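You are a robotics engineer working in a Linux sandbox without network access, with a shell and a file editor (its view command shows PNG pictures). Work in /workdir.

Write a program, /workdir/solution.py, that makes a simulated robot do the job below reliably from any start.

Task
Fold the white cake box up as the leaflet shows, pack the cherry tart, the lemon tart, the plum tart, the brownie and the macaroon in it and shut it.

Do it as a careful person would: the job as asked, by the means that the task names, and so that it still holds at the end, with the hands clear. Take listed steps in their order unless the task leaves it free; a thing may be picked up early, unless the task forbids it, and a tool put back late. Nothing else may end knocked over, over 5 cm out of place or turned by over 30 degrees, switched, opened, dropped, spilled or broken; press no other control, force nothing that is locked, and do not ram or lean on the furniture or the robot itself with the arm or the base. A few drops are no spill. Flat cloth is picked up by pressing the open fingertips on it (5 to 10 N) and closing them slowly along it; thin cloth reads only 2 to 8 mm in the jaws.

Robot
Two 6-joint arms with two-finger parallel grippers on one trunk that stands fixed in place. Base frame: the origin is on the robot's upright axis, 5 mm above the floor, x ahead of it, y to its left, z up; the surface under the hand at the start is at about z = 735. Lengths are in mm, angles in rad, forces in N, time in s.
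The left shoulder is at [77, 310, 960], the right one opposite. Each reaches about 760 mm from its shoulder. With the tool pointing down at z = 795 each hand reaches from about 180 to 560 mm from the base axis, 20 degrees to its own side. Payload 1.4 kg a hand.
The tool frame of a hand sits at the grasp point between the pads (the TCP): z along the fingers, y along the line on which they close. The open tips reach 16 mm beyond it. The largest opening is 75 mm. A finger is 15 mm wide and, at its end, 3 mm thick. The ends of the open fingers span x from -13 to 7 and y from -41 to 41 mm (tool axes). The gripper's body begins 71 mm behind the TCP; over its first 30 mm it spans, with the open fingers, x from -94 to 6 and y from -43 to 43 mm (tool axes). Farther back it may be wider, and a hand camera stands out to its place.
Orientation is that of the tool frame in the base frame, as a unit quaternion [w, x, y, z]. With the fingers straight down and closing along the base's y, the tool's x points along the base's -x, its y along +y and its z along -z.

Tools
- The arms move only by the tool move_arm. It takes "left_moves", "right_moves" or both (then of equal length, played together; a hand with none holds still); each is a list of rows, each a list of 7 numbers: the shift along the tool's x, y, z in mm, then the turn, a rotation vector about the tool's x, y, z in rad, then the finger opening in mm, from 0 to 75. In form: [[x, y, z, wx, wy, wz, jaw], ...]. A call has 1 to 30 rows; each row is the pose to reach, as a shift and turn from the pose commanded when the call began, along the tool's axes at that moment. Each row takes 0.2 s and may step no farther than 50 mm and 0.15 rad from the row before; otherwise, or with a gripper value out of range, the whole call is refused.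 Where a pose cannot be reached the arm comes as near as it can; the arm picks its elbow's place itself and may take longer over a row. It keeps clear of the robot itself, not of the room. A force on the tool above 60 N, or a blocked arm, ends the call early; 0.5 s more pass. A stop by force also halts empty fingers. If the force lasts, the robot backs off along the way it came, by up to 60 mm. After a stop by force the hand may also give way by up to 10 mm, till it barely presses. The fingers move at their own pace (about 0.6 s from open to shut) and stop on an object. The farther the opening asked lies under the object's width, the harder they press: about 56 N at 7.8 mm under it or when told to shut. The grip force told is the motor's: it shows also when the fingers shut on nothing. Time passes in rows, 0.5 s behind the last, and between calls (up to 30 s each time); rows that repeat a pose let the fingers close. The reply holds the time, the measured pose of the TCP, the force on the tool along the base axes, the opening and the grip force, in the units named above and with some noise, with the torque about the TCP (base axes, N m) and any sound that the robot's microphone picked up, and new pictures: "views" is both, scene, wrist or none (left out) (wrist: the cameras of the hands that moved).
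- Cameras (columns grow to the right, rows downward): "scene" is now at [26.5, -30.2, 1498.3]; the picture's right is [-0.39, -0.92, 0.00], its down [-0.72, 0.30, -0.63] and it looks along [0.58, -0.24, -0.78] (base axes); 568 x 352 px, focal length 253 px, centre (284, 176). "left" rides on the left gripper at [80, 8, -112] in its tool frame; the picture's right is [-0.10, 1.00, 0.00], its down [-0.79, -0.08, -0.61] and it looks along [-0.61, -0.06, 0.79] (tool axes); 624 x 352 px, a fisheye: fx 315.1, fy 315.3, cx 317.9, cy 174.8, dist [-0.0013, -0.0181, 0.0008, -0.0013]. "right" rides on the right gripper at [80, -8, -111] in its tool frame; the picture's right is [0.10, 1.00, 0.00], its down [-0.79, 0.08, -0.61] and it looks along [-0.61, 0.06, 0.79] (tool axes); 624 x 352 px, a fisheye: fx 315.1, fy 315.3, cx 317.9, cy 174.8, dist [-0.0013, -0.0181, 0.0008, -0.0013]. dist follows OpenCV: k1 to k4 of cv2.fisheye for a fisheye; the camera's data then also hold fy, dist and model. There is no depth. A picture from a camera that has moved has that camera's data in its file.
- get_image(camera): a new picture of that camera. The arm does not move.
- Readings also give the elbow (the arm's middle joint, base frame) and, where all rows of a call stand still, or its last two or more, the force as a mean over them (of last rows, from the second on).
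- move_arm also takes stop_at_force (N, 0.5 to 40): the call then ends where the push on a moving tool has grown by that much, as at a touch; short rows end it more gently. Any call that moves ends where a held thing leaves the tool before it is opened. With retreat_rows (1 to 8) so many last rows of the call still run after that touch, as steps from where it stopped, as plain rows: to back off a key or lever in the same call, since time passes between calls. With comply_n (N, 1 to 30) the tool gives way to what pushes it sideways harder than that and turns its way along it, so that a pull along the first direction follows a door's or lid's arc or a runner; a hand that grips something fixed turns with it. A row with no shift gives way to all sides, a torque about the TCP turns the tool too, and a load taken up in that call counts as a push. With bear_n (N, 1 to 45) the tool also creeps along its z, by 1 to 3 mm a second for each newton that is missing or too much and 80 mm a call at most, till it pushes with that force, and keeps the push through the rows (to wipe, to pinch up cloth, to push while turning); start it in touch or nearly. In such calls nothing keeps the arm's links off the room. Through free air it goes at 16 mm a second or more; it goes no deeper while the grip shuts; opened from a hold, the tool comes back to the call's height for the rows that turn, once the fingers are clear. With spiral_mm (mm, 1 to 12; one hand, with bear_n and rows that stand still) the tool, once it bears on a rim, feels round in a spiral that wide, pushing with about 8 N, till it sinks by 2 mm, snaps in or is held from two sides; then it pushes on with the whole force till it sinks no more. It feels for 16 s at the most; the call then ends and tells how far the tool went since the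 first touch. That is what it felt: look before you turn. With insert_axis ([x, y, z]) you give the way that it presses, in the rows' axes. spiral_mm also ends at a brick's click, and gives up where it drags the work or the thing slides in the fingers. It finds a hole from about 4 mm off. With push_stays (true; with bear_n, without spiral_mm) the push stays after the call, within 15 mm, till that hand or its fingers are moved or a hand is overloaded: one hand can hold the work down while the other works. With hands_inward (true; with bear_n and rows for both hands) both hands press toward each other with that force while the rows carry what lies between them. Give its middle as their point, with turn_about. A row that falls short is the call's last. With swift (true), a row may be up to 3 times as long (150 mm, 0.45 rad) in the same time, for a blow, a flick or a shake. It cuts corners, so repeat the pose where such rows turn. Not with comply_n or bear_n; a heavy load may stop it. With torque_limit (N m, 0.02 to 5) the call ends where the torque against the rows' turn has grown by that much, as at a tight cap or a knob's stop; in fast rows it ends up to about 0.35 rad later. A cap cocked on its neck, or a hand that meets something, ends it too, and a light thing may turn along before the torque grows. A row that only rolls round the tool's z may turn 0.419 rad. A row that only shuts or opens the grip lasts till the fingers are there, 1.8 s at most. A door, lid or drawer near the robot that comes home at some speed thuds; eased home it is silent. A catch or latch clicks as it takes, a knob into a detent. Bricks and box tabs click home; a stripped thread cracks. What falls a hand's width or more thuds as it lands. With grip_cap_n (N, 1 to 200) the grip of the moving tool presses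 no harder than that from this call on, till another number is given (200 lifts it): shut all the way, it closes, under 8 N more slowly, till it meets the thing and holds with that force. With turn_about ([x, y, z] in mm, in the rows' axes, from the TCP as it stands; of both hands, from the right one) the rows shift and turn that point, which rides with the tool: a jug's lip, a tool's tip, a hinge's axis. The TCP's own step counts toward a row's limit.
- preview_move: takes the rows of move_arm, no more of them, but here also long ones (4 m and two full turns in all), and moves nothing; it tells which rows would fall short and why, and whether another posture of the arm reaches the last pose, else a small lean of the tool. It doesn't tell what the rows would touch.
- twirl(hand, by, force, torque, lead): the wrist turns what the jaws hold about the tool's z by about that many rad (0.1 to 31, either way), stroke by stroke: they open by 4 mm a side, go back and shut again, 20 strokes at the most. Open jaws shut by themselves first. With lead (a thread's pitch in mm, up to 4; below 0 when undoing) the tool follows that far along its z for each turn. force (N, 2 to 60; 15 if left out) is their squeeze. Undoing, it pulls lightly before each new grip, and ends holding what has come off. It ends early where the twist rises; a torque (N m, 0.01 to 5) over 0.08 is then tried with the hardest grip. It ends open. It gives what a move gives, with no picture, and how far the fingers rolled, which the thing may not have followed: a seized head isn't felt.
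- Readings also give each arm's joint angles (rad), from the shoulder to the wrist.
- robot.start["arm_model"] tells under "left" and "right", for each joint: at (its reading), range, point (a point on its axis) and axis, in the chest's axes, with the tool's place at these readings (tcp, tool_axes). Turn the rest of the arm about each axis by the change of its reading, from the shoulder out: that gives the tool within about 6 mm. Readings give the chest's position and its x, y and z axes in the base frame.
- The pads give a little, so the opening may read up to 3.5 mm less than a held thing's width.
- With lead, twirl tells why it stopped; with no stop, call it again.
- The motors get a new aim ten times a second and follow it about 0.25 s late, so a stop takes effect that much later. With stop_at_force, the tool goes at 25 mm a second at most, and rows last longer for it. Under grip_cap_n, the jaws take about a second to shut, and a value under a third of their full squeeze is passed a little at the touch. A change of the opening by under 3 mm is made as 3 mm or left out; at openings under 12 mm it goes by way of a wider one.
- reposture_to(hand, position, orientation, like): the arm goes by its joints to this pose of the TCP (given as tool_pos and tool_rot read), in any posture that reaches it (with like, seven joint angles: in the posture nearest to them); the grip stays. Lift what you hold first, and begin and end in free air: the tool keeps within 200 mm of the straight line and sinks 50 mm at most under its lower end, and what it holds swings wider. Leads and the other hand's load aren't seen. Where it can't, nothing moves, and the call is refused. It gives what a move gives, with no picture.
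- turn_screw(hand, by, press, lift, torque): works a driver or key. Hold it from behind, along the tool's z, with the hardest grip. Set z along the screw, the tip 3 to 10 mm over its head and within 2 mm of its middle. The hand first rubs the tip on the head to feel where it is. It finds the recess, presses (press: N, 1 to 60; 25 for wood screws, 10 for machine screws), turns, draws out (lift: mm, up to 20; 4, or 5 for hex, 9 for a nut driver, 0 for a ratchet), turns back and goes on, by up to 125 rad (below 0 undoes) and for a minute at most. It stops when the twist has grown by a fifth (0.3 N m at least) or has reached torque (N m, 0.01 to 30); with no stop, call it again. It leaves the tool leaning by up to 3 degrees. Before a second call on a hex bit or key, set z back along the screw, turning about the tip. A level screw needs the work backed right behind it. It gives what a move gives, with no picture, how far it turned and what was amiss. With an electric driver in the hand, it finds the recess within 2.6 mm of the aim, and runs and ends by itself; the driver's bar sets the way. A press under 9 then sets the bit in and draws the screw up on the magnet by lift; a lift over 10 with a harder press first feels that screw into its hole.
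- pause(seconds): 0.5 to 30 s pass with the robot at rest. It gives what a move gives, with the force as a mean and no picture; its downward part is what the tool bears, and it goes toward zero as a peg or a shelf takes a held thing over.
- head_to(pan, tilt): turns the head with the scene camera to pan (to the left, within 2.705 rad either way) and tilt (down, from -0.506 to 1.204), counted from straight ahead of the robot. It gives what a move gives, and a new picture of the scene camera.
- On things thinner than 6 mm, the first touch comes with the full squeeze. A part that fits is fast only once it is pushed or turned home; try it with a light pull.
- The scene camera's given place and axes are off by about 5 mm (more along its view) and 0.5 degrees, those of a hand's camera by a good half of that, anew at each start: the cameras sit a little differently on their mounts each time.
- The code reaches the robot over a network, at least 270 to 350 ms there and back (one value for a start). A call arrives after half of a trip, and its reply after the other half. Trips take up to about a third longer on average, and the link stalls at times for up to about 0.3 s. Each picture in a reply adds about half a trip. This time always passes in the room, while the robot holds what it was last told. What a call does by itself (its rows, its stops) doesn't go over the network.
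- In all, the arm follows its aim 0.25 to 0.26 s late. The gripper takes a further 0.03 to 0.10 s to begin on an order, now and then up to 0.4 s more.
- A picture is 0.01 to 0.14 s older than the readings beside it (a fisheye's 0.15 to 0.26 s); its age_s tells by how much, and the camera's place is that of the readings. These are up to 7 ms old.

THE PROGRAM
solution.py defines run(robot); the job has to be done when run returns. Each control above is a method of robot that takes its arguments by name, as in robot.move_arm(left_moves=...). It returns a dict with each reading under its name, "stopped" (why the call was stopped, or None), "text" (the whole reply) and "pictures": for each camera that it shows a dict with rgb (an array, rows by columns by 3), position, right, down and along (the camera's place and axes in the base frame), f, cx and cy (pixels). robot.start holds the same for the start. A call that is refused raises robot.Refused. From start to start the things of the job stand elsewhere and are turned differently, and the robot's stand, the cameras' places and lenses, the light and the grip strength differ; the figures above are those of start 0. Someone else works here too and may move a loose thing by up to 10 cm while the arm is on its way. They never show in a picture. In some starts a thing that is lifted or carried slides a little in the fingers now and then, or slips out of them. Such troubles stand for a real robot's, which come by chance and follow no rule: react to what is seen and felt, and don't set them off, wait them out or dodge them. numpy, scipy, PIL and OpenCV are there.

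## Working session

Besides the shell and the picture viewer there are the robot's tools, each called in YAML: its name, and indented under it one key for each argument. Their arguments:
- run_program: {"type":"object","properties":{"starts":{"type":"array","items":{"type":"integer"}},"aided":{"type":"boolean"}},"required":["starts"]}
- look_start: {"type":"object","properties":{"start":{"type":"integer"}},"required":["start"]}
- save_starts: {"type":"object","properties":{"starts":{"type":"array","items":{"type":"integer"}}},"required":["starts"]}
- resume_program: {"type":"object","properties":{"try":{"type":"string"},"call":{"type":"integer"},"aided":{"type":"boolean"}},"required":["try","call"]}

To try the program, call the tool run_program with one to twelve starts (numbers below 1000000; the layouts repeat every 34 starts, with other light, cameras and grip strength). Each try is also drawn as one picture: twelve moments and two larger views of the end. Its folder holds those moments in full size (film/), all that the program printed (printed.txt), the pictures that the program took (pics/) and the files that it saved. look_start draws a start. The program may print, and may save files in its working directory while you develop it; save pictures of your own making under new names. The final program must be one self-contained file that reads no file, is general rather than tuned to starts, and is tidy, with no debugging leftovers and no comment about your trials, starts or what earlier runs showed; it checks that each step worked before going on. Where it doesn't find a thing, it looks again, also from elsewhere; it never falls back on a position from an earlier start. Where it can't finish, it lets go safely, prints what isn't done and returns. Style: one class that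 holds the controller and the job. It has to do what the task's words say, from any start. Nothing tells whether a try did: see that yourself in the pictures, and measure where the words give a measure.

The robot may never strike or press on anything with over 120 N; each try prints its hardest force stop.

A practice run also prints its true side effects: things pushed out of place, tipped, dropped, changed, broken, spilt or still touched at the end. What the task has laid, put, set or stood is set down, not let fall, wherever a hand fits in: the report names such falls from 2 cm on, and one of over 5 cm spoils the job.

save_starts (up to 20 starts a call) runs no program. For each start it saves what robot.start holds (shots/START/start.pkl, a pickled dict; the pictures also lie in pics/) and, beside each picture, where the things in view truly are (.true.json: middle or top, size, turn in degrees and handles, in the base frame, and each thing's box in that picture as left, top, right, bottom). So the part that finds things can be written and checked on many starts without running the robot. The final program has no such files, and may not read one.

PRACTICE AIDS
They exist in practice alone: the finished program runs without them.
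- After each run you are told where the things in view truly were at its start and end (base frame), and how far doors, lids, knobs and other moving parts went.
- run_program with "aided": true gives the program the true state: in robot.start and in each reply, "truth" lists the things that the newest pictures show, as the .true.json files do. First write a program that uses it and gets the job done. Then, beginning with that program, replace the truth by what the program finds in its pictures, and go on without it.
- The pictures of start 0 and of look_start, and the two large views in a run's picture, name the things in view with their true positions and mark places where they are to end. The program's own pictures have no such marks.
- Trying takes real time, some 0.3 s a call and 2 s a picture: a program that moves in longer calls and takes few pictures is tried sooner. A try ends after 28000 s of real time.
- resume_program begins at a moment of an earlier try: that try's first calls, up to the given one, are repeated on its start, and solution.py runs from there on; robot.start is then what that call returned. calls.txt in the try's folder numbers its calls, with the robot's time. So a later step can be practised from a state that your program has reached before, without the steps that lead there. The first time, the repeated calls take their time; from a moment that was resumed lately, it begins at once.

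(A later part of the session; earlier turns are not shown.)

```bash
cd /workdir && python3 - <<'P'
import sys; sys.path.insert(0,'dev')
from ed import sub
sub('dev/p1_arm.py','''    def move(self, speed=200.,''','''    def strayed(self, hand):
        """Whether a hand lies far from its command with nothing holding it back, as after a stop that was not reported."""
        commanded, reached = (self.forward(hand, q)[0] for q in (self.aim[hand], self.joints(hand)))
        return np.linalg.norm(gap(commanded, reached)[:3]) > 45 and np.linalg.norm(self.reading[hand + '_ft_force']) < 7

    def move(self, speed=200.,''')
sub('dev/p1_arm.py','''            if reply['stopped']:
                rest = {hand: [way] for hand, way in self.goal.items() if way.push.any()}
                self.note_halt()
                slip = re.search(r'row (\\d+).*left the tool', reply['stopped'])
                if not (slip and slips):
                    raise Trouble(f"a move ended early ({reply['stopped']})")
                done = min(int(part[int(slip[1]) - 1]), count - 1)
                return self.move(speed, 0, views, grip, slips - 1, **rest | {hand: own[done:] for hand, own in rows.items()})
            if 'out of reach' in reply['text']:
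                raise Trouble('a move fell short')
''','''            if not reply['stopped'] and 'out of reach' in reply['text']:
                raise Trouble('a move fell short')
            if reply['stopped'] or any(map(self.strayed, HANDS)):
                rest = {hand: [way] for hand, way in self.goal.items() if way.push.any()}
                self.note_halt()
                slip = re.search(r'row (\\d+).*left the tool', reply['stopped'] or '')
                if not slips or reply['stopped'] and not slip:
                    raise Trouble(f"a move ended early ({reply['stopped'] or 'a hand did not follow'})")
                done = min(int(part[int(slip[1]) - 1 if slip else -1]), count - 1)
                return self.move(speed, 0, views, grip, slips - 1, **rest | {hand: own[done:] for hand, own in rows.items()})
''')
P
cat runs/187_start184/solution.py | tail; grep -E "right_tool_pos|right_ft|^t:|right_grip" runs/18[78]_start184/printed.txt; cat runs/18[789]_start184/calls.txt | tail -3; grep -n "ft_force" dev/fake.py | cut -c1-200
```

```text
def run(robot):
    print(robot.start['stopped']); print(robot.start['text'][:1500])
runs/187_start184/printed.txt:t: 181.4
runs/187_start184/printed.txt:right_tool_pos: [542.4, -312.6, 957.4]
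runs/187_start184/printed.txt:right_ft_force: [-1.2, 0.5, -1.1]
runs/187_start184/printed.txt:right_gripper_width: 74.5
runs/188_start184/printed.txt:t: 177.5
runs/188_start184/printed.txt:right_tool_pos: [456.4, -297.5, 774.2]
runs/188_start184/printed.txt:right_ft_force: [-0.6, 0.0, 2.9]
runs/188_start184/printed.txt:right_gripper_width: 41.0
44 164.8 s move_arm
45 168.2 s move_arm
46 176.0 s move_arm
```

```bash
cd /workdir && grep -n "def strayed" -A48 dev/p1_arm.py | tail -22; for r in 189 188 187; do echo "-- $r: $(tail -n1 runs/${r}_start184/calls.txt)"; grep -E "right_tool_pos|right_ft|^t:|right_grip|right_joint ang" runs/${r}_start184/printed.txt; done; grep -n "force" dev/fake.py | cut -c1-220; ls runs/186_start184 runs/186_start191
```

```text
170-                moves = [back @ self.forward(hand, q)[0] for q in sent[hand]]
171-                arguments[hand + '_moves'] = [[*map(float, M[:3, 3]), *map(float, rotvec(M[:3, :3])),
172-                                               float(rows[hand][int(np.ceil(place)) - 1].jaw)] for M, place in zip(moves, part)]
173-            reply = self.call('move_arm', **arguments)
174-            for hand in rows:
175-                self.note_rows(hand, sent[hand], [rows[hand][int(np.ceil(place)) - 1] for place in part], reply['text'])
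176-            if not reply['stopped'] and 'out of reach' in reply['text']:
177-                raise Trouble('a move fell short')
178-            if reply['stopped'] or any(map(self.strayed, HANDS)):
179-                rest = {hand: [way] for hand, way in self.goal.items() if way.push.any()}
180-                self.note_halt()
181-                slip = re.search(r'row (\d+).*left the tool', reply['stopped'] or '')
182-                if not slips or reply['stopped'] and not slip:
183-                    raise Trouble(f"a move ended early ({reply['stopped'] or 'a hand did not follow'})")
184-                done = min(int(part[int(slip[1]) - 1 if slip else -1]), count - 1)
185-                return self.move(speed, 0, views, grip, slips - 1, **rest | {hand: own[done:] for hand, own in rows.items()})
186-        return reply
187-
188-    # ------------------------------------------------------------------ keeping clear
189-
190-    @staticmethod
191-    def skin_points():
-- 189: 46 176.0 s move_arm
t: 176.0
right_tool_pos: [450.2, -296.6, 767.7]
right_ft_force: [4.7, -0.6, 17.0]
right_gripper_width: 47.5
right_joint angles: [-0.033, 0.466, 0.0, 2.443, -0.312, 1.726, 1.819]
-- 188: 47 177.5 s move_arm
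t: 177.5
right_tool_pos: [456.4, -297.5, 774.2]
right_ft_force: [-0.6, 0.0, 2.9]
right_gripper_width: 41.0
right_joint angles: [-0.037, 0.457, 0.0, 2.442, -0.33, 1.723, 1.826]
-- 187: 48 181.4 s move_arm
t: 181.4
right_tool_pos: [542.4, -312.6, 957.4]
right_ft_force: [-1.2, 0.5, -1.1]
right_gripper_width: 74.5
right_joint angles: [-0.129, 0.314, 0.0, 1.717, 0.572, 1.525, 1.833]
42:            s.T[h]=s.T[h]@M; s.r[h+'_joint angles']=np.insert(s.a[h],2,0).tolist(); s.r[h+'_tool_pos']=s.k.forward(h,s.a[h])[0][:3,3].tolist(); s.r[h+'_gripper_width']=max(r[6],40*(s.cap[h]==2.5 or (s.cap[h] or 9)<2 a
runs/186_start184:
calls.txt
film.png
notes.txt
printed.txt
solution.py

runs/186_start191:
calls.txt
film.png
notes.txt
printed.txt
solution.py
```

```bash
cd /workdir && sed -i "s/_ft_force'\]) < 7/_ft_force']) < 6/" dev/p1_arm.py && cat > /tmp/chk.py <<'P'
import sys; sys.path.insert(0,'/workdir/dev')
from logs import *
import lib
out=[]
for run in runs('175_*')[:8]+runs('178_*')[:4]:
    L=load(run)
    class R: start=L[0][1]
    s=lib.CakeBoxPacker(R); m=99
    for (n,r,e),(n2,r2,e2) in zip(L[1:-1],L[2:]):
        if n!='move_arm' or r['stopped']: continue
        for h in lib.HANDS:
            d=np.linalg.norm(lib.gap(s.forward(h,e2['pre']['aim'][h])[0],s.forward(h,np.delete(r[h+'_joint angles'],2))[0])[:3])
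            if d>45: m=min(m,np.linalg.norm(r[h+'_ft_force']))
    out.append(round(m,1))
print(out)
P
cat > dev/e_g8.py <<'P'
def exp(s):
    s.survey(); s.draw_board(); s.park(*HANDS); s.find_pastries(s.views(s.call('get_image',camera='scene')['pictures'])[0])
    s.berth=lambda hand,kind: np.r_[400,60*(1 if hand=='left' else -1),s.x[2]+50]
    for kind,reopen in {'cherry tart':1,'lemon tart':0,'plum tart':1,'brownie':1}.items():
        out=[]
        try:
            h,start,end=s.take(kind); W=PASTRIES[kind].width; at=partial(s.gripping,start)
            for k in range(6):
                grip=1.
                for n in range(4):
                    if reopen or not n: s.set_jaws(h,W+24,1,200)
                    s.set_jaws(h,0,10,grip)
                    out.append(f"{s.reading[h+'_gripper_width']:.0f}:{s.reading[h+'_grasp_force']:.1f}")
                    if s.reading[h+'_grasp_force']>1.3: break
                    grip+=.4*(s.reading[h+'_gripper_width']<W-2)
                out.append('|')
            s.move(**{h:[at(0,W+12)]*6+[at(52,70)]},speed=80,views='wrist')
        except Trouble as t: s.failed('x',t)
        s.say('@',kind[:4],*out)
    s.park(*HANDS); s.call('head_to',pan=2.6,tilt=-.4)
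P
dev/mk.sh dev/e_g8.py && python3 /tmp/chk.py
```

```text
[]
```

```bash
cd /workdir && ls runs/*/log.pkl | tail -22 | tr '\n' ' '
```

```text
runs/173_start121/log.pkl runs/173_start132/log.pkl runs/173_start134/log.pkl runs/173_start140/log.pkl runs/173_start141/log.pkl runs/173_start145/log.pkl runs/174_start109/log.pkl runs/174_start135/log.pkl runs/179_start134/log.pkl runs/180_start134/log.pkl runs/181_start150/log.pkl runs/181_start161/log.pkl runs/181_start168/log.pkl runs/182_start150/log.pkl runs/182_start168/log.pkl runs/184_start151/log.pkl runs/184_start174/log.pkl runs/184_start178/log.pkl runs/190_start173/log.pkl runs/190_start174/log.pkl runs/190_start178/log.pkl runs/190_start192/log.pkl 
```

run_program:
  starts: [151,141,117,178]
  aided: true

```text
start 151: the program ran to its end; ended at 404 s after 135 calls; force stops 0; side effects: none; picture: runs/191_start151/film.png
truly, at the start (base frame, mm): white cake box middle [378.0, -174.0, 751.0], turned 145.0 degrees; cherry tart middle [509.0, 173.0, 772.0], turned 37.0 degrees; white cake box inside top [377.0, -175.0, 752.0], turned 145.0 degrees; lemon tart middle [444.0, 126.0, 772.0], turned 74.0 degrees; plum tart middle [380.0, 78.0, 772.0], turned 111.0 degrees; brownie middle [436.0, 212.0, 773.0], turned 45.0 degrees; macaroon middle [363.0, 158.0, 774.0], turned 37.0 degrees; white cake box right side middle [282.0, -107.0, 751.0], turned to 0.0 degrees (shut 90.0, open 0.0); white cake box right front ear middle [345.0, -18.0, 751.0], turned to 0.0 degrees (shut 90.0, open 0.0); white cake box front wall middle [439.0, -86.0, 751.0], turned to -0.0 degrees (shut 90.0, open 0.0); white cake box right back ear middle [221.0, -194.0, 751.0], turned to 0.0 degrees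 (shut 90.0, open 0.0); white cake box wall top middle [453.0, -67.0, 751.0], turned to -0.0 degrees (shut 90.0, open 0.0); white cake box inner wall middle [467.0, -47.0, 751.0], turned to 0.0 degrees (shut 90.0, open 0.0); white cake box back wall middle [316.0, -262.0, 751.0], turned to -0.0 degrees (shut 90.0, open 0.0); white cake box left side middle [474.0, -241.0, 751.0], turned to 0.0 degrees (shut 90.0, open 0.0); white cake box left front ear middle [536.0, -152.0, 751.0], turned to 0.0 degrees (shut 90.0, open 0.0)
truly, at the end (base frame, mm): white cake box middle [378.0, -174.0, 751.0], turned 145.0 degrees; cherry tart middle [510.0, 174.0, 772.0], turned 40.0 degrees; white cake box inside top [377.0, -175.0, 752.0], turned 145.0 degrees; lemon tart middle [444.0, 124.0, 772.0], turned 71.0 degrees; plum tart middle [381.0, 79.0, 772.0], turned 112.0 degrees; brownie middle [436.0, 215.0, 773.0], turned 44.0 degrees; macaroon middle [363.0, 158.0, 774.0], turned 37.0 degrees; white cake box lid flap middle [202.0, -425.0, 751.0], turned to 0.0 degrees (shut 90.0, open 0.0); white cake box left lid wing middle [344.0, -409.0, 751.0], turned to 0.0 degrees (shut 90.0, open 0.0); white cake box lid middle [258.0, -345.0, 751.0], turned to 0.0 degrees (shut 90.0, open 0.0); white cake box right lid wing middle [168.0, -286.0, 751.0], turned to 0.0 degrees (shut 90.0, open 0.0); white cake box left back ear middle [412.0, -328.0, 751.0], turned to 0.0 degrees (shut 90.0, open 0.0); white cake box back wall middle [316.0, -262.0, 751.0], turned to -0.0 degrees (shut 90.0, open 0.0); white cake box right back ear middle [221.0, -194.0, 751.0], turned to 0.0 degrees (shut 90.0, open 0.0); white cake box left side middle [474.0, -241.0, 751.0], turned to 0.0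 degrees (shut 90.0, open 0.0); cooling board middle [422.0, 155.0, 755.0], turned 127.0 degrees
truly, parts that move: white cake box right side turns from 90 (shut) to 0 (open) degrees: 0 at the start, 0 to 0 on the way, 0 at the end; white cake box right front ear turns from 90 (shut) to 0 (open) degrees: 0 at the start, 0 to 0 on the way, 0 at the end; white cake box front wall turns from 90 (shut) to 0 (open) degrees: -0 at the start, -0 to -0 on the way, -0 at the end; white cake box right back ear turns from 90 (shut) to 0 (open) degrees: 0 at the start, 0 to 0 on the way, 0 at the end; white cake box wall top turns from 90 (shut) to 0 (open) degrees: -0 at the start, -0 to -0 on the way, -0 at the end; white cake box inner wall turns from 90 (shut) to 0 (open) degrees: 0 at the start, 0 to 0 on the way, 0 at the end; white cake box back wall turns from 90 (shut) to 0 (open) degrees: -0 at the start, -0 to -0 on the way, -0 at the end; white cake box left side turns from 90 (shut) to 0 (open) degrees: 0 at the start, 0 to 0 on the way, 0 at the end

start 141: the program ran to its end; ended at 337 s after 115 calls; force stops 0; side effects: none; picture: runs/191_start141/film.png
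truly, at the start (base frame, mm): white cake box middle [427.0, -176.0, 751.0], turned -161.0 degrees; cherry tart middle [368.0, 200.0, 773.0], turned 180.0 degrees; white cake box inside top [427.0, -177.0, 753.0], turned -161.0 degrees; lemon tart middle [448.0, 199.0, 773.0], turned -143.0 degrees; plum tart middle [528.0, 198.0, 773.0], turned -106.0 degrees; brownie middle [403.0, 125.0, 774.0], turned -172.0 degrees; macaroon middle [493.0, 124.0, 774.0], turned 180.0 degrees; white cake box right front ear middle [281.0, -111.0, 751.0], turned to 0.0 degrees (shut 90.0, open 0.0); white cake box front wall middle [392.0, -74.0, 751.0], turned to -0.0 degrees (shut 90.0, open 0.0); white cake box wall top middle [384.0, -52.0, 751.0], turned to -0.0 degrees (shut 90.0, open 0.0); white cake box inner wall middle [376.0, -30.0, 751.0], turned to 0.0 degrees (shut 90.0, open 0.0); white cake box right side middle [316.0, -214.0, 751.0], turned to 0.0 degrees (shut 90.0, open 0.0); cooling board middle [448.0, 162.0, 756.0], turned -90.0 degrees; white cake box left front ear middle [502.0, -35.0, 751.0], turned to 0.0 degrees (shut 90.0, open 0.0); white cake box right back ear middle [351.0, -315.0, 751.0], turned to 0.0 degrees (shut 90.0, open 0.0); white cake box left side middle [537.0, -138.0, 751.0], turned to 0.0 degrees (shut 90.0, open 0.0)
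truly, at the end (base frame, mm): white cake box middle [427.0, -176.0, 751.0], turned -161.0 degrees; cherry tart middle [369.0, 202.0, 773.0], turned 178.0 degrees; white cake box inside top [427.0, -177.0, 753.0], turned -161.0 degrees; lemon tart middle [448.0, 201.0, 773.0], turned -140.0 degrees; plum tart middle [528.0, 199.0, 773.0], turned -106.0 degrees; brownie middle [402.0, 126.0, 774.0], turned -172.0 degrees; macaroon middle [493.0, 124.0, 774.0], turned 180.0 degrees; white cake box right lid wing middle [394.0, -411.0, 751.0], turned to 0.0 degrees (shut 90.0, open 0.0); white cake box right back ear middle [351.0, -315.0, 751.0], turned to 0.0 degrees (shut 90.0, open 0.0); white cake box lid middle [495.0, -374.0, 751.0], turned to 0.0 degrees (shut 90.0, open 0.0); white cake box right side middle [316.0, -214.0, 751.0], turned to 0.0 degrees (shut 90.0, open 0.0); white cake box lid flap middle [527.0, -466.0, 751.0], turned to 0.0 degrees (shut 90.0, open 0.0); white cake box back wall middle [462.0, -277.0, 751.0], turned to -0.0 degrees (shut 90.0, open 0.0); cooling board middle [448.0, 162.0, 756.0], turned -90.0 degrees
truly, parts that move: white cake box right front ear turns from 90 (shut) to 0 (open) degrees: 0 at the start, 0 to 0 on the way, 0 at the end; white cake box front wall turns from 90 (shut) to 0 (open) degrees: -0 at the start, -0 to -0 on the way, -0 at the end; white cake box wall top turns from 90 (shut) to 0 (open) degrees: -0 at the start, -0 to -0 on the way, -0 at the end; white cake box inner wall turns from 90 (shut) to 0 (open) degrees: 0 at the start, 0 to 0 on the way, 0 at the end; white cake box right side turns from 90 (shut) to 0 (open) degrees: 0 at the start, 0 to 0 on the way, 0 at the end; white cake box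 left front ear turns from 90 (shut) to 0 (open) degrees: 0 at the start, 0 to 0 on the way, 0 at the end; white cake box right back ear turns from 90 (shut) to 0 (open) degrees: 0 at the start, 0 to 0 on the way, 0 at the end; white cake box left side turns from 90 (shut) to 0 (open) degrees: 0 at the start, 0 to 0 on the way, 0 at the end

start 117: the program ran to its end; ended at 281 s after 96 calls; force stops 0; side effects: none; picture: runs/191_start117/film.png
truly, at the start (base frame, mm): white cake box middle [378.0, -174.0, 751.0], turned 145.0 degrees; cherry tart middle [509.0, 173.0, 772.0], turned 37.0 degrees; white cake box inside top [377.0, -175.0, 752.0], turned 145.0 degrees; lemon tart middle [444.0, 126.0, 772.0], turned 74.0 degrees; plum tart middle [380.0, 78.0, 772.0], turned 111.0 degrees; brownie middle [436.0, 212.0, 773.0], turned 45.0 degrees; macaroon middle [363.0, 158.0, 774.0], turned 37.0 degrees; cooling board middle [422.0, 155.0, 755.0], turned 127.0 degrees; white cake box right side middle [282.0, -107.0, 751.0], turned to 0.0 degrees (shut 90.0, open 0.0); white cake box right back ear middle [221.0, -194.0, 751.0], turned to 0.0 degrees (shut 90.0, open 0.0); white cake box back wall middle [316.0, -262.0, 751.0], turned to -0.0 degrees (shut 90.0, open 0.0); white cake box right front ear middle [345.0, -18.0, 751.0], turned to 0.0 degrees (shut 90.0, open 0.0); white cake box front wall middle [439.0, -86.0, 751.0], turned to -0.0 degrees (shut 90.0, open 0.0); white cake box wall top middle [453.0, -67.0, 751.0], turned to -0.0 degrees (shut 90.0, open 0.0); white cake box inner wall middle [467.0, -47.0, 751.0], turned to 0.0 degrees (shut 90.0, open 0.0); white cake box right lid wing middle [168.0, -286.0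, 751.0], turned to 0.0 degrees (shut 90.0, open 0.0)
truly, at the end (base frame, mm): white cake box middle [378.0, -174.0, 751.0], turned 145.0 degrees; cherry tart middle [509.0, 173.0, 772.0], turned 38.0 degrees; white cake box inside top [377.0, -175.0, 752.0], turned 145.0 degrees; lemon tart middle [445.0, 127.0, 772.0], turned 74.0 degrees; plum tart middle [381.0, 79.0, 772.0], turned 112.0 degrees; brownie middle [436.0, 212.0, 773.0], turned 44.0 degrees; macaroon middle [363.0, 158.0, 774.0], turned 37.0 degrees; white cake box lid flap middle [202.0, -425.0, 751.0], turned to 0.0 degrees (shut 90.0, open 0.0); white cake box left lid wing middle [344.0, -409.0, 751.0], turned to 0.0 degrees (shut 90.0, open 0.0); white cake box lid middle [258.0, -345.0, 751.0], turned to 0.0 degrees (shut 90.0, open 0.0); white cake box right lid wing middle [168.0, -286.0, 751.0], turned to 0.0 degrees (shut 90.0, open 0.0); white cake box left back ear middle [412.0, -328.0, 751.0], turned to 0.0 degrees (shut 90.0, open 0.0); white cake box back wall middle [316.0, -262.0, 751.0], turned to -0.0 degrees (shut 90.0, open 0.0); white cake box right back ear middle [221.0, -194.0, 751.0], turned to 0.0 degrees (shut 90.0, open 0.0); white cake box left side middle [474.0, -241.0, 751.0], turned to 0.0 degrees (shut 90.0, open 0.0); cooling board middle [422.0, 155.0, 755.0], turned 127.0 degrees
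truly, parts that move: white cake box right side turns from 90 (shut) to 0 (open) degrees: 0 at the start, 0 to 0 on the way, 0 at the end; white cake box right back ear turns from 90 (shut) to 0 (open) degrees: 0 at the start, 0 to 0 on the way, 0 at the end; white cake box back wall turns from 90 (shut) to 0 (open) degrees: -0 at the start, -0 to -0 on the way, -0 at the end; white cake box right front ear turns from 90 (shut) to 0 (open) degrees: 0 at the start, 0 to 0 on the way, 0 at the end; white cake box front wall turns from 90 (shut) to 0 (open) degrees: -0 at the start, -0 to -0 on the way, -0 at the end; white cake box wall top turns from 90 (shut) to 0 (open) degrees: -0 at the start, -0 to -0 on the way, -0 at the end; white cake box inner wall turns from 90 (shut) to 0 (open) degrees: 0 at the start, 0 to 0 on the way, 0 at the end; white cake box right lid wing turns from 90 (shut) to 0 (open) degrees: 0 at the start, 0 to 0 on the way, 0 at the end

start 178: the program ran to its end; ended at 412 s after 140 calls; force stops 0; side effects: none; picture: runs/191_start178/film.png
truly, at the start (base frame, mm): white cake box middle [514.0, -183.0, 751.0], turned 151.0 degrees; cherry tart middle [535.0, 235.0, 772.0], turned 88.0 degrees; white cake box inside top [514.0, -185.0, 752.0], turned 151.0 degrees; lemon tart middle [531.0, 155.0, 772.0], turned 125.0 degrees; plum tart middle [527.0, 75.0, 772.0], turned 162.0 degrees; brownie middle [459.0, 203.0, 773.0], turned 96.0 degrees; macaroon middle [454.0, 113.0, 774.0], turned 88.0 degrees; white cake box right side middle [412.0, -126.0, 751.0], turned to 0.0 degrees (shut 90.0, open 0.0); white cake box right back ear middle [361.0, -220.0, 751.0], turned to 0.0 degrees (shut 90.0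, open 0.0); white cake box right front ear middle [465.0, -31.0, 751.0], turned to 0.0 degrees (shut 90.0, open 0.0); white cake box right lid wing middle [318.0, -316.0, 751.0], turned to 0.0 degrees (shut 90.0, open 0.0); white cake box back wall middle [463.0, -277.0, 751.0], turned to -0.0 degrees (shut 90.0, open 0.0); white cake box front wall middle [566.0, -89.0, 751.0], turned to -0.0 degrees (shut 90.0, open 0.0); white cake box wall top middle [578.0, -68.0, 751.0], turned to -0.0 degrees (shut 90.0, open 0.0); cooling board middle [494.0, 156.0, 755.0], turned 178.0 degrees; white cake box inner wall middle [589.0, -48.0, 751.0], turned to 0.0 degrees (shut 90.0, open 0.0)
truly, at the end (base frame, mm): white cake box middle [514.0, -183.0, 751.0], turned 151.0 degrees; cherry tart middle [536.0, 235.0, 772.0], turned 86.0 degrees; white cake box inside top [514.0, -185.0, 752.0], turned 151.0 degrees; lemon tart middle [532.0, 157.0, 772.0], turned 126.0 degrees; plum tart middle [528.0, 76.0, 772.0], turned 161.0 degrees; brownie middle [459.0, 204.0, 773.0], turned 97.0 degrees; macaroon middle [454.0, 113.0, 774.0], turned 88.0 degrees; white cake box lid flap middle [366.0, -452.0, 751.0], turned to 0.0 degrees (shut 90.0, open 0.0); white cake box right lid wing middle [318.0, -316.0, 751.0], turned to 0.0 degrees (shut 90.0, open 0.0); white cake box lid middle [413.0, -366.0, 751.0], turned to 0.0 degrees (shut 90.0, open 0.0); white cake box left lid wing middle [506.0, -421.0, 751.0], turned to 0.0 degrees (shut 90.0, open 0.0); white cake box right back ear middle [361.0, -220.0, 751.0], turned to 0.0 degrees (shut 90.0, open 0.0); white cake box back wall middle [463.0, -277.0, 751.0], turned to -0.0 degrees (shut 90.0, open 0.0); white cake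 box left back ear middle [565.0, -333.0, 751.0], turned to 0.0 degrees (shut 90.0, open 0.0)
truly, parts that move: white cake box right side turns from 90 (shut) to 0 (open) degrees: 0 at the start, 0 to 0 on the way, 0 at the end; white cake box right back ear turns from 90 (shut) to 0 (open) degrees: 0 at the start, 0 to 0 on the way, 0 at the end; white cake box right front ear turns from 90 (shut) to 0 (open) degrees: 0 at the start, 0 to 0 on the way, 0 at the end; white cake box right lid wing turns from 90 (shut) to 0 (open) degrees: 0 at the start, 0 to 0 on the way, 0 at the end; white cake box back wall turns from 90 (shut) to 0 (open) degrees: -0 at the start, -0 to -0 on the way, -0 at the end; white cake box front wall turns from 90 (shut) to 0 (open) degrees: -0 at the start, -0 to -0 on the way, -0 at the end; white cake box wall top turns from 90 (shut) to 0 (open) degrees: -0 at the start, -0 to -0 on the way, -0 at the end; white cake box inner wall turns from 90 (shut) to 0 (open) degrees: 0 at the start, 0 to 0 on the way, 0 at the end
```

```bash
cd /workdir && for d in runs/191_start*; do echo ${d##*/}; grep -E '@|FAIL|!!' $d/notes.txt | cut -c1-260; done; sed -i "s/runs('175_\*')\[:8\]+runs('178_\*')\[:4\]/runs('18[0-2]_*')+runs('191_*')/" /tmp/chk.py; python3 /tmp/chk.py
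```

```text
191_start117
 29 @ cher 45:1.3 43:2.3 | 44:1.8 | 43:2.3 | 44:2.2 | 42:3.2 | 44:2.4 |
 49 @ lemo 44:1.7 | 43:2.0 | 43:2.1 | 44:1.9 | 43:2.3 | 44:1.8 |
 72 @ plum 43:2.3 | 44:2.1 | 42:3.2 | 44:1.1 43:2.2 | 44:1.3 43:2.3 | 44:1.8 |
 94 @ brow 38:2.5 | 39:2.2 | 40:1.4 | 37:1.5 | 37:1.7 | 37:1.3 37:2.4 |
191_start141
 41 @ cher 38:1.1 34:2.7 | 39:1.2 36:1.5 | 39:0.8 36:1.7 | 39:0.7 34:3.4 | 40:1.2 36:1.8 | 39:1.0 36:2.3 |
 67 @ lemo 38:0.9 38:0.5 34:3.4 | 38:0.9 38:1.3 33:3.5 | 38:0.5 34:2.8 | 38:0.3 34:3.2 | 38:1.3 38:1.1 33:4.2 | 35:4.6 |
 93 @ plum 39:1.0 37:1.8 | 39:1.1 38:0.6 37:1.8 | 36:2.1 | 38:1.5 | 38:1.3 34:3.2 | 35:2.5 |
113 @ brow 36:4.4 | 36:3.0 | 38:1.6 | 36:4.1 | 38:2.5 | 36:3.7 |
191_start151
 40 @ cher 43:0.1 42:1.4 | 43:0.9 39:2.4 | 43:0.6 39:3.0 | 43:0.7 39:2.9 | 43:0.8 41:1.8 | 43:0.9 39:3.1 |
 63 @ lemo 43:0.9 37:4.3 | 44:1.0 38:3.7 | 43:0.6 40:2.5 | 43:0.5 38:3.8 | 38:3.2 | 38:3.2 |
101 @ plum 43:1.3 38:3.9 | 43:0.8 38:2.8 | 42:1.2 41:1.1 39:2.7 | 43:0.7 39:3.0 | 43:0.6 41:1.0 38:3.0 | 44:0.3 43:0.6 38:2.9 |
133 @ brow 33:1.0 30:3.2 | 32:1.6 | 34:0.8 33:1.1 30:3.4 | 32:0.9 33:1.0 31:2.4 | 32:1.0 30:3.5 | 33:1.5 |
191_start178
 47 @ cher 44:0.8 42:2.0 | 43:1.3 43:0.9 40:3.3 | 43:1.1 40:2.9 | 41:1.7 | 44:1.3 44:0.3 41:2.5 | 43:1.3 43:1.0 42:1.3 39:3.2 |
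 72 @ lemo 42:1.8 | 43:1.0 43:1.1 42:1.3 42:1.9 | 38:5.6 | 42:2.3 | 43:1.0 43:1.0 37:5.3 | 43:0.8 38:4.2 |
116 @ plum 43:1.3 44:0.7 40:3.4 | 43:0.7 43:0.8 42:1.2 40:2.8 | 43:1.0 44:0.6 38:4.3 | 43:0.9 44:1.0 40:3.1 | 43:1.3 38:5.0 | 45:1.0 45:0.7 44:1.5 |
138 @ brow 36:3.5 | 36:3.7 | 38:2.0 | 39:1.0 37:2.0 | 38:2.0 | 36:4.3 |
[np.float64(18.4), 99, 99, 99, 99, 99, 99, 99, 99, 99]
```

```bash
cd /workdir && python3 - <<'P'
import sys; sys.path.insert(0,'dev')
from ed import sub
f='dev/p6_pack.py'
sub(f,'''    def close_on(self, hand, kind, way):
        """Brings the open jaws exactly to a waypoint round a pastry, and shuts them till they just hold it.

        Jaws that shut in one go overshoot, so they close on a brittle pastry step by step. As they make
        no small moves, each step goes by way of a wider opening.
        """
''','''    def grip_soft(self, hand, width):
        """Shuts the jaws lightly, and anew while their grip is slack: a little harder if the pastry gives way."""
        grip = 1.
        for closing in range(4):
            if closing:
                self.set_jaws(hand, width + 24, 1, 200)
            self.set_jaws(hand, 0, 10, grip)
            given = width - self.reading[hand + '_gripper_width']
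            if self.reading[hand + '_grasp_force'] > 1.3 + .4 * self.failures or given > 9:
                break
            grip += .4 * (given > 2)

    def grip_brittle(self, hand, width):
        """Closes the jaws step by step, lest they overshoot. As they make no small moves, each step goes by way of a wider opening."""
        for jaw in width - np.arange(-.5, 9, .4):
            self.set_jaws(hand, jaw + 4.5, 2)
            self.set_jaws(hand, jaw, 4)
            if self.holds(hand, 1.5):
                break

    def close_on(self, hand, kind, way):
        """Brings the open jaws exactly to a waypoint round a pastry, and shuts them till they just hold it."""
''')
sub(f,'''        if PASTRIES[kind].brittle:
            for jaw in PASTRIES[kind].width - np.arange(-.5, 9, .4):
                self.set_jaws(hand, jaw + 4.5, 2)
                self.set_jaws(hand, jaw, 4)
                if self.holds(hand, 1.5):
                    break
        else:
            self.set_jaws(hand, 0, 10, 1 + .3 * self.failures)
''','''        grip = self.grip_brittle if PASTRIES[kind].brittle else self.grip_soft
        grip(hand, PASTRIES[kind].width)
''')
P
dev/mk.sh && (time W=300 timeout 170 dev/fk.sh 25 26) 2>&1 | tail -6; grep -h "EAR" /tmp/fk_25.txt /tmp/fk_26.txt | cut -c1-120; dev/fin.sh; cp solution.py dev/final_3.py; diff dev/final_2.py solution.py
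```

```text
== 25:  72 SLIDE [ 482.3 -131.7 157.9] -> [ 430. -100. 185.];205 SLIDE [ 430. -100. 185.] -> [ 415. -175. 193.];221 SLIDE [ 415. -175. 193.] -> [ 430. -100. 185.];304 END t 962 cpu 44;
== 26:  1 EXC FileNotFoundError(2, 'No such file or directory') ['work:2377', 'survey:2477', 'survey:1061', 'call:2416', 'call:408', 'head_to:18', 'scene_reply:13']; 1 END t 4 cpu 1;

real	0m43.875s
user	0m43.899s
sys	0m0.387s
 43 FOLD THE RIGHT BACK EAR IN ((left 0 -115 -60 38 75) r+1/0/20) room 26 cpu 0
 53 FOLD THE LEFT BACK EAR IN ((left 0 -115 -60 38 75) r-1/0/20) room 20 cpu 0
 62 FOLD THE RIGHT FRONT EAR IN ((right 0 115 90 38 75) l-1/0/20) room 36 cpu 1
 76 FOLD THE LEFT FRONT EAR IN ((right 0 60 90 38 75) l+1/0/30) room 10 cpu 7
2396 lines; longest 141 False
python3.13: No module named pyflakes
3fa887b57fbfded71fddd157e6e31a3b  solution.py
297a298,300
> # Bending a side far over splays its ears outward, by up to this angle.
> SPLAY = 64.
> 
471a475,479
>     def strayed(self, hand):
>         """Whether a hand lies far from its command with nothing holding it back, as after a stop that was not reported."""
>         commanded, reached = (self.forward(hand, q)[0] for q in (self.aim[hand], self.joints(hand)))
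>         return np.linalg.norm(gap(commanded, reached)[:3]) > 45 and np.linalg.norm(self.reading[hand + '_ft_force']) < 6
> 
500c508,510
<             if reply['stopped']:
---
>             if not reply['stopped'] and 'out of reach' in reply['text']:
>                 raise Trouble('a move fell short')
>             if reply['stopped'] or any(map(self.strayed, HANDS)):
503,506c513,516
<                 slip = re.search(r'row (\d+).*left the tool', reply['stopped'])
<                 if not (slip and slips):
<                     raise Trouble(f"a move ended early ({reply['stopped']})")
<                 done = min(int(part[int(slip[1]) - 1]), count - 1)
---
>                 slip = re.search(r'row (\d+).*left the tool', reply['stopped'] or '')
>                 if not slips or reply['stopped'] and not slip:
>                     raise Trouble(f"a move ended early ({reply['stopped'] or 'a hand did not follow'})")
>                 done = min(int(part[int(slip[1]) - 1 if slip else -1]), count - 1)
508,509d517
<             if 'out of reach' in reply['text']:
<                 raise Trouble('a move fell short')
887c895
<         return max(np.arange(0., highest, 2), key=merit)
---
>         return max(np.arange(-SPLAY * ('ear' in name), highest, 2), key=merit)
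909c917
<             self.P[CREASE[name], CREASE[name]] += (9. if name == 'back' else 2.) * (self.angle(name) > FLAT)
---
>             self.P[CREASE[name], CREASE[name]] += (9. if name == 'back' else 2.) * (abs(self.angle(name)) > FLAT)
1109,1110c1117,1118
<     def hover(self, hand, make, views='both'):
<         """Brings a hand to the waypoint that make() gives and looks, till the box is seen to have stayed."""
---
>     def hover(self, hand, make, *changed, views='both'):
>         """Brings a hand to the waypoint that make() gives and looks, till the box and the named creases are seen to have stayed."""
1113c1121
<             self.see(self.travel(hand, way.pose, way.jaw, hold=2, views=views, grip=200))
---
>             self.see(self.travel(hand, way.pose, way.jaw, hold=2, views=views, grip=200), *changed)
1383c1391,1393
<         path = finer([(-31, 43, end), (2 - flare, 10 + flare, end), (16, 10 + flare, end - 6),
---
>         ahead, out = polar(LENGTH[name], max(0., -self.angle(name)))
>         out = max(31., out + 25)
>         path = finer([(-out, out + 12, end + ahead - LENGTH[name]), (2 - flare, 10 + flare, end), (16, 10 + flare, end - 6),
1387c1397
<                 [at(*point) for point in away] + [at(52, 16, -20), at(52, 16, -20, 62), at(37, 38, 5, 75)])
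---
>                 [at(*point) for point in away] + [at(52, 16, -20), at(52, 16, -20, 62), at(37, 38, 5 - 25 * stance.flip * sense, 75)])
1427c1437
<                 self.hover(hand, lambda: self.ear_ways(name, stance)[0])
---
>                 self.hover(hand, lambda: self.ear_ways(name, stance)[0], name)
1432c1442
<                 self.see(reply, PANELS[name][0], name)
---
>                 self.see(reply, name, PANELS[name][0], name)
2075,2076c2085,2095
<     def close_on(self, hand, kind, way):
<         """Brings the open jaws exactly to a waypoint round a pastry, and shuts them till they just hold it.
---
>     def grip_soft(self, hand, width):
>         """Shuts the jaws lightly, and anew while their grip is slack: a little harder if the pastry gives way."""
>         grip = 1.
>         for closing in range(4):
>             if closing:
>                 self.set_jaws(hand, width + 24, 1, 200)
>             self.set_jaws(hand, 0, 10, grip)
>             given = width - self.reading[hand + '_gripper_width']
>             if self.reading[hand + '_grasp_force'] > 1.3 + .4 * self.failures or given > 9:
>                 break
>             grip += .4 * (given > 2)
2078,2080c2097,2106
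<         Jaws that shut in one go overshoot, so they close on a brittle pastry step by step. As they make
<         no small moves, each step goes by way of a wider opening.
<         """
---
>     def grip_brittle(self, hand, width):
>         """Closes the jaws step by step, lest they overshoot. As they make no small moves, each step goes by way of a wider opening."""
>         for jaw in width - np.arange(-.5, 9, .4):
>             self.set_jaws(hand, jaw + 4.5, 2)
>             self.set_jaws(hand, jaw, 4)
>             if self.holds(hand, 1.5):
>                 break
> 
>     def close_on(self, hand, kind, way):
>         """Brings the open jaws exactly to a waypoint round a pastry, and shuts them till they just hold it."""
2090,2097c2116,2117
<         if PASTRIES[kind].brittle:
<             for jaw in PASTRIES[kind].width - np.arange(-.5, 9, .4):
<                 self.set_jaws(hand, jaw + 4.5, 2)
<                 self.set_jaws(hand, jaw, 4)
<                 if self.holds(hand, 1.5):
<                     break
<         else:
<             self.set_jaws(hand, 0, 10, 1 + .3 * self.failures)
---
>         grip = self.grip_brittle if PASTRIES[kind].brittle else self.grip_soft
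>         grip(hand, PASTRIES[kind].width)
2258c2278
<         self.hover('right', lambda: self.lid_ways(rear)[0][0], 'scene')
---
>         self.hover('right', lambda: self.lid_ways(rear)[0][0], views='scene')
```

run_program:
  starts: [195,196,197,198]

```text
start 195: the program ran to its end; ended at 1248 s after 312 calls; force stops 0; side effects: brownie broken; picture: runs/192_start195/film.png
truly, at the start (base frame, mm): white cake box middle [487.0, -136.0, 745.0], turned 157.0 degrees; cherry tart middle [609.0, 199.0, 767.0], turned 9.0 degrees; white cake box inside top [486.0, -137.0, 747.0], turned 157.0 degrees; lemon tart middle [530.0, 187.0, 767.0], turned 46.0 degrees; plum tart middle [451.0, 175.0, 767.0], turned 83.0 degrees; brownie middle [563.0, 267.0, 768.0], turned 17.0 degrees; macaroon middle [474.0, 254.0, 768.0], turned 9.0 degrees; white cake box right side middle [379.0, -91.0, 745.0], turned to 0.0 degrees (shut 90.0, open 0.0); white cake box right back ear middle [338.0, -189.0, 745.0], turned to 0.0 degrees (shut 90.0, open 0.0); white cake box right front ear middle [421.0, 10.0, 745.0], turned to 0.0 degrees (shut 90.0, open 0.0); cooling board middle [524.0, 224.0, 750.0], turned 99.0 degrees; white cake box right lid wing middle [306.0, -290.0, 745.0], turned to 0.0 degrees (shut 90.0, open 0.0); white cake box back wall middle [446.0, -235.0, 745.0], turned to -0.0 degrees (shut 90.0, open 0.0); white cake box front wall middle [528.0, -37.0, 745.0], turned to -0.0 degrees (shut 90.0, open 0.0); white cake box wall top middle [538.0, -15.0, 745.0], turned to -0.0 degrees (shut 90.0, open 0.0); white cake box inner wall middle [547.0, 7.0, 745.0], turned to 0.0 degrees (shut 90.0, open 0.0)
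truly, at the end (base frame, mm): white cake box middle [435.0, -104.0, 745.0], turned -174.0 degrees; white cake box inside top [435.0, -106.0, 747.0], turned -174.0 degrees; white cake box right back ear middle [371.0, -195.0, 766.0], turned to 89.3 degrees (shut 90.0, open 0.0); white cake box back wall middle [444.0, -192.0, 766.0], turned to 87.4 degrees (shut 90.0, open 0.0); white cake box right lid wing middle [344.0, -119.0, 767.0], turned to 88.7 degrees (shut 90.0, open 0.0); white cake box right side middle [339.0, -114.0, 766.0], turned to 89.5 degrees (shut 90.0, open 0.0); cooling board middle [524.0, 224.0, 750.0], turned 99.0 degrees
truly, parts that move: white cake box right side turns from 90 (shut) to 0 (open) degrees: 0 at the start, 0 to 141.4 on the way, 89.5 at the end; white cake box right back ear turns from 90 (shut) to 0 (open) degrees: 0 at the start, -15 to 172 on the way, 89.3 at the end; white cake box right front ear turns from 90 (shut) to 0 (open) degrees: 0 at the start, -15.1 to 145.8 on the way, 89.5 at the end; white cake box right lid wing turns from 90 (shut) to 0 (open) degrees: 0 at the start, 0 to 164.2 on the way, 88.7 at the end; white cake box back wall turns from 90 (shut) to 0 (open) degrees: -0 at the start, -0.1 to 90.7 on the way, 87.4 at the end; white cake box front wall turns from 90 (shut) to 0 (open) degrees: -0 at the start, -0 to 91.5 on the way, 89.3 at the end; white cake box wall top turns from 90 (shut) to 0 (open) degrees: -0 at the start, -0 to 119.2 on the way, 90.7 at the end; white cake box inner wall turns from 90 (shut) to 0 (open) degrees: 0 at the start, -1.2 to 110.4 on the way, 88.5 at the end
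A try to pack the plum tart failed: the plum tart is not where it was.
The box is folded, packed and shut.

start 196: the program ran to its end; ended at 1339 s after 352 calls; force stops 0; side effects: none; picture: runs/192_start196/film.png
truly, at the start (base frame, mm): white cake box middle [478.0, -201.0, 739.0], turned -165.0 degrees; cherry tart middle [501.0, 255.0, 760.0], turned 151.0 degrees; white cake box inside top [478.0, -203.0, 740.0], turned -165.0 degrees; lemon tart middle [570.0, 216.0, 760.0], turned -172.0 degrees; plum tart middle [640.0, 176.0, 760.0], turned -135.0 degrees; brownie middle [495.0, 173.0, 761.0], turned 159.0 degrees; macaroon middle [573.0, 128.0, 762.0], turned 151.0 degrees; white cake box right front ear middle [337.0, -125.0, 739.0], turned to 0.0 degrees (shut 90.0, open 0.0); white cake box right side middle [365.0, -231.0, 739.0], turned to 0.0 degrees (shut 90.0, open 0.0); white cake box wall top middle [445.0, -74.0, 739.0], turned to -0.0 degrees (shut 90.0, open 0.0); white cake box front wall middle [451.0, -98.0, 739.0], turned to -0.0 degrees (shut 90.0, open 0.0); white cake box inner wall middle [439.0, -52.0, 739.0], turned to 0.0 degrees (shut 90.0, open 0.0); white cake box right back ear middle [392.0, -334.0, 739.0], turned to 0.0 degrees (shut 90.0, open 0.0); white cake box left front ear middle [564.0, -67.0, 739.0], turned to 0.0 degrees (shut 90.0, open 0.0); white cake box back wall middle [505.0, -305.0, 739.0], turned to -0.0 degrees (shut 90.0, open 0.0); white cake box left side middle [591.0, -172.0, 739.0], turned to 0.0 degrees (shut 90.0, open 0.0)
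truly, at the end (base frame, mm): white cake box middle [445.0, -90.0, 739.0], turned 176.0 degrees; white cake box inside top [445.0, -91.0, 740.0], turned 176.0 degrees; white cake box right back ear middle [367.0, -168.0, 759.0], turned to 89.3 degrees (shut 90.0, open 0.0); white cake box back wall middle [440.0, -177.0, 759.0], turned to 87.1 degrees (shut 90.0, open 0.0)
truly, parts that move: white cake box right front ear turns from 90 (shut) to 0 (open) degrees: 0 at the start, -15.6 to 147.2 on the way, 89.5 at the end; white cake box right side turns from 90 (shut) to 0 (open) degrees: 0 at the start, 0 to 141.5 on the way, 89.8 at the end; white cake box wall top turns from 90 (shut) to 0 (open) degrees: -0 at the start, -0 to 122.9 on the way, 93.5 at the end; white cake box front wall turns from 90 (shut) to 0 (open) degrees: -0 at the start, -0.1 to 89.8 on the way, 89.3 at the end; white cake box inner wall turns from 90 (shut) to 0 (open) degrees: 0 at the start, 0 to 110.1 on the way, 85.5 at the end; white cake box right back ear turns from 90 (shut) to 0 (open) degrees: 0 at the start, -15.5 to 172 on the way, 89.3 at the end; white cake box left front ear turns from 90 (shut) to 0 (open) degrees: 0 at the start, -14.6 to 145.4 on the way, 89.5 at the end; white cake box back wall turns from 90 (shut) to 0 (open) degrees: -0 at the start, -0.4 to 90.7 on the way, 87.1 at the end
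A try to fold the left wing in failed: a move ended early (stopped in row 30 (right hand): the arm was blocked; the commanded pose is now the measured one).
A try to pack the lemon tart failed: the lemon tart slipped out of the jaws.
The box is folded, packed and shut.

start 197: the program ran to its end; ended at 1322 s after 335 calls; force stops 0; side effects: none; picture: runs/192_start197/film.png
truly, at the start (base frame, mm): white cake box middle [490.0, 3.0, 751.0], turned -142.0 degrees; cherry tart middle [563.0, 430.0, 773.0], turned 101.0 degrees; white cake box inside top [491.0, 2.0, 753.0], turned -142.0 degrees; lemon tart middle [577.0, 351.0, 773.0], turned 138.0 degrees; plum tart middle [591.0, 273.0, 773.0], turned 175.0 degrees; brownie middle [496.0, 381.0, 774.0], turned 109.0 degrees; macaroon middle [512.0, 293.0, 774.0], turned 101.0 degrees; white cake box right front ear middle [331.0, 16.0, 751.0], turned to -0.0 degrees (shut 90.0, open 0.0); white cake box right side middle [398.0, -69.0, 751.0], turned to -0.0 degrees (shut 90.0, open 0.0); white cake box wall top middle [409.0, 106.0, 751.0], turned to 0.0 degrees (shut 90.0, open 0.0); white cake box front wall middle [424.0, 87.0, 751.0], turned to -0.1 degrees (shut 90.0, open 0.0); white cake box inner wall middle [395.0, 125.0, 751.0], turned to 0.0 degrees (shut 90.0, open 0.0); white cake box right back ear middle [464.0, -153.0, 751.0], turned to 0.0 degrees (shut 90.0, open 0.0); white cake box back wall middle [556.0, -81.0, 751.0], turned to -0.0 degrees (shut 90.0, open 0.0); white cake box left front ear middle [515.0, 161.0, 751.0], turned to -0.0 degrees (shut 90.0, open 0.0); white cake box left side middle [582.0, 76.0, 751.0], turned to -0.0 degrees (shut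 90.0, open 0.0)
truly, at the end (base frame, mm): white cake box middle [431.0, -45.0, 751.0], turned -176.0 degrees; white cake box inside top [431.0, -47.0, 753.0], turned -176.0 degrees; cooling board middle [541.0, 344.0, 756.0], turned -169.0 degrees; white cake box right back ear middle [364.0, -134.0, 772.0], turned to 89.3 degrees (shut 90.0, open 0.0)
truly, parts that move: white cake box right front ear turns from 90 (shut) to 0 (open) degrees: -0 at the start, -15.9 to 147.2 on the way, 89.5 at the end; white cake box right side turns from 90 (shut) to 0 (open) degrees: -0 at the start, -0 to 141.8 on the way, 89.7 at the end; white cake box wall top turns from 90 (shut) to 0 (open) degrees: 0 at the start, -0.1 to 126.2 on the way, 91.3 at the end; white cake box front wall turns from 90 (shut) to 0 (open) degrees: -0.1 at the start, -0.4 to 91.1 on the way, 89.3 at the end; white cake box inner wall turns from 90 (shut) to 0 (open) degrees: 0 at the start, -1.1 to 109.1 on the way, 87.9 at the end; white cake box right back ear turns from 90 (shut) to 0 (open) degrees: 0 at the start, -15.8 to 172 on the way, 89.3 at the end; white cake box back wall turns from 90 (shut) to 0 (open) degrees: -0 at the start, -0.3 to 90.9 on the way, 87 at the end; white cake box left front ear turns from 90 (shut) to 0 (open) degrees: -0 at the start, -18.2 to 150.6 on the way, 89.5 at the end
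A try to fold the left back ear in failed: a move ended early (stopped in row 18 (left hand): the arm was blocked (hand on something outside); the commanded pose is now the measured one).
A try to pack the cherry tart failed: the cherry tart is not where it was.
The box is folded, packed and shut.

start 198: the program ran to its end; ended at 1613 s after 394 calls; force stops 0; side effects: none; picture: runs/192_start198/film.png
truly, at the start (base frame, mm): white cake box middle [420.0, -83.0, 749.0], turned -165.0 degrees; cherry tart middle [314.0, 300.0, 771.0], turned 163.0 degrees; white cake box inside top [421.0, -85.0, 751.0], turned -165.0 degrees; lemon tart middle [390.0, 276.0, 771.0], turned -160.0 degrees; plum tart middle [466.0, 252.0, 771.0], turned -123.0 degrees; brownie middle [325.0, 218.0, 772.0], turned 171.0 degrees; macaroon middle [411.0, 191.0, 772.0], turned 163.0 degrees; white cake box right front ear middle [279.0, -9.0, 749.0], turned to 0.0 degrees (shut 90.0, open 0.0); white cake box right side middle [307.0, -114.0, 749.0], turned to 0.0 degrees (shut 90.0, open 0.0); white cake box front wall middle [392.0, 21.0, 749.0], turned to -0.0 degrees (shut 90.0, open 0.0); cooling board middle [379.0, 241.0, 754.0], turned -107.0 degrees; white cake box wall top middle [386.0, 44.0, 749.0], turned to -0.0 degrees (shut 90.0, open 0.0); white cake box inner wall middle [379.0, 66.0, 749.0], turned to 0.0 degrees (shut 90.0, open 0.0); white cake box right back ear middle [336.0, -217.0, 749.0], turned to 0.0 degrees (shut 90.0, open 0.0); white cake box back wall middle [449.0, -186.0, 749.0], turned to -0.0 degrees (shut 90.0, open 0.0); white cake box left front ear middle [504.0, 53.0, 749.0], turned to 0.0 degrees (shut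 90.0, open 0.0)
truly, at the end (base frame, mm): white cake box middle [416.0, -79.0, 749.0], turned -176.0 degrees; white cake box inside top [416.0, -81.0, 751.0], turned -176.0 degrees; cooling board middle [379.0, 241.0, 754.0], turned -107.0 degrees; white cake box right back ear middle [349.0, -168.0, 770.0], turned to 89.3 degrees (shut 90.0, open 0.0); white cake box back wall middle [423.0, -166.0, 770.0], turned to 87.1 degrees (shut 90.0, open 0.0)
truly, parts that move: white cake box right front ear turns from 90 (shut) to 0 (open) degrees: 0 at the start, -9.3 to 152.5 on the way, 89.5 at the end; white cake box right side turns from 90 (shut) to 0 (open) degrees: 0 at the start, 0 to 138.7 on the way, 89.6 at the end; white cake box front wall turns from 90 (shut) to 0 (open) degrees: -0 at the start, -0.1 to 90.9 on the way, 89.3 at the end; white cake box wall top turns from 90 (shut) to 0 (open) degrees: -0 at the start, -0 to 127.8 on the way, 91.6 at the end; white cake box inner wall turns from 90 (shut) to 0 (open) degrees: 0 at the start, -1 to 109.9 on the way, 87.7 at the end; white cake box right back ear turns from 90 (shut) to 0 (open) degrees: 0 at the start, -9.3 to 168.4 on the way, 89.3 at the end; white cake box back wall turns from 90 (shut) to 0 (open) degrees: -0 at the start, -1.7 to 90.7 on the way, 87.1 at the end; white cake box left front ear turns from 90 (shut) to 0 (open) degrees: 0 at the start, -5.7 to 151.6 on the way, 89.5 at the end
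A try to fold the back wall up failed: the back wall did not come up.
The box is folded, packed and shut.
```

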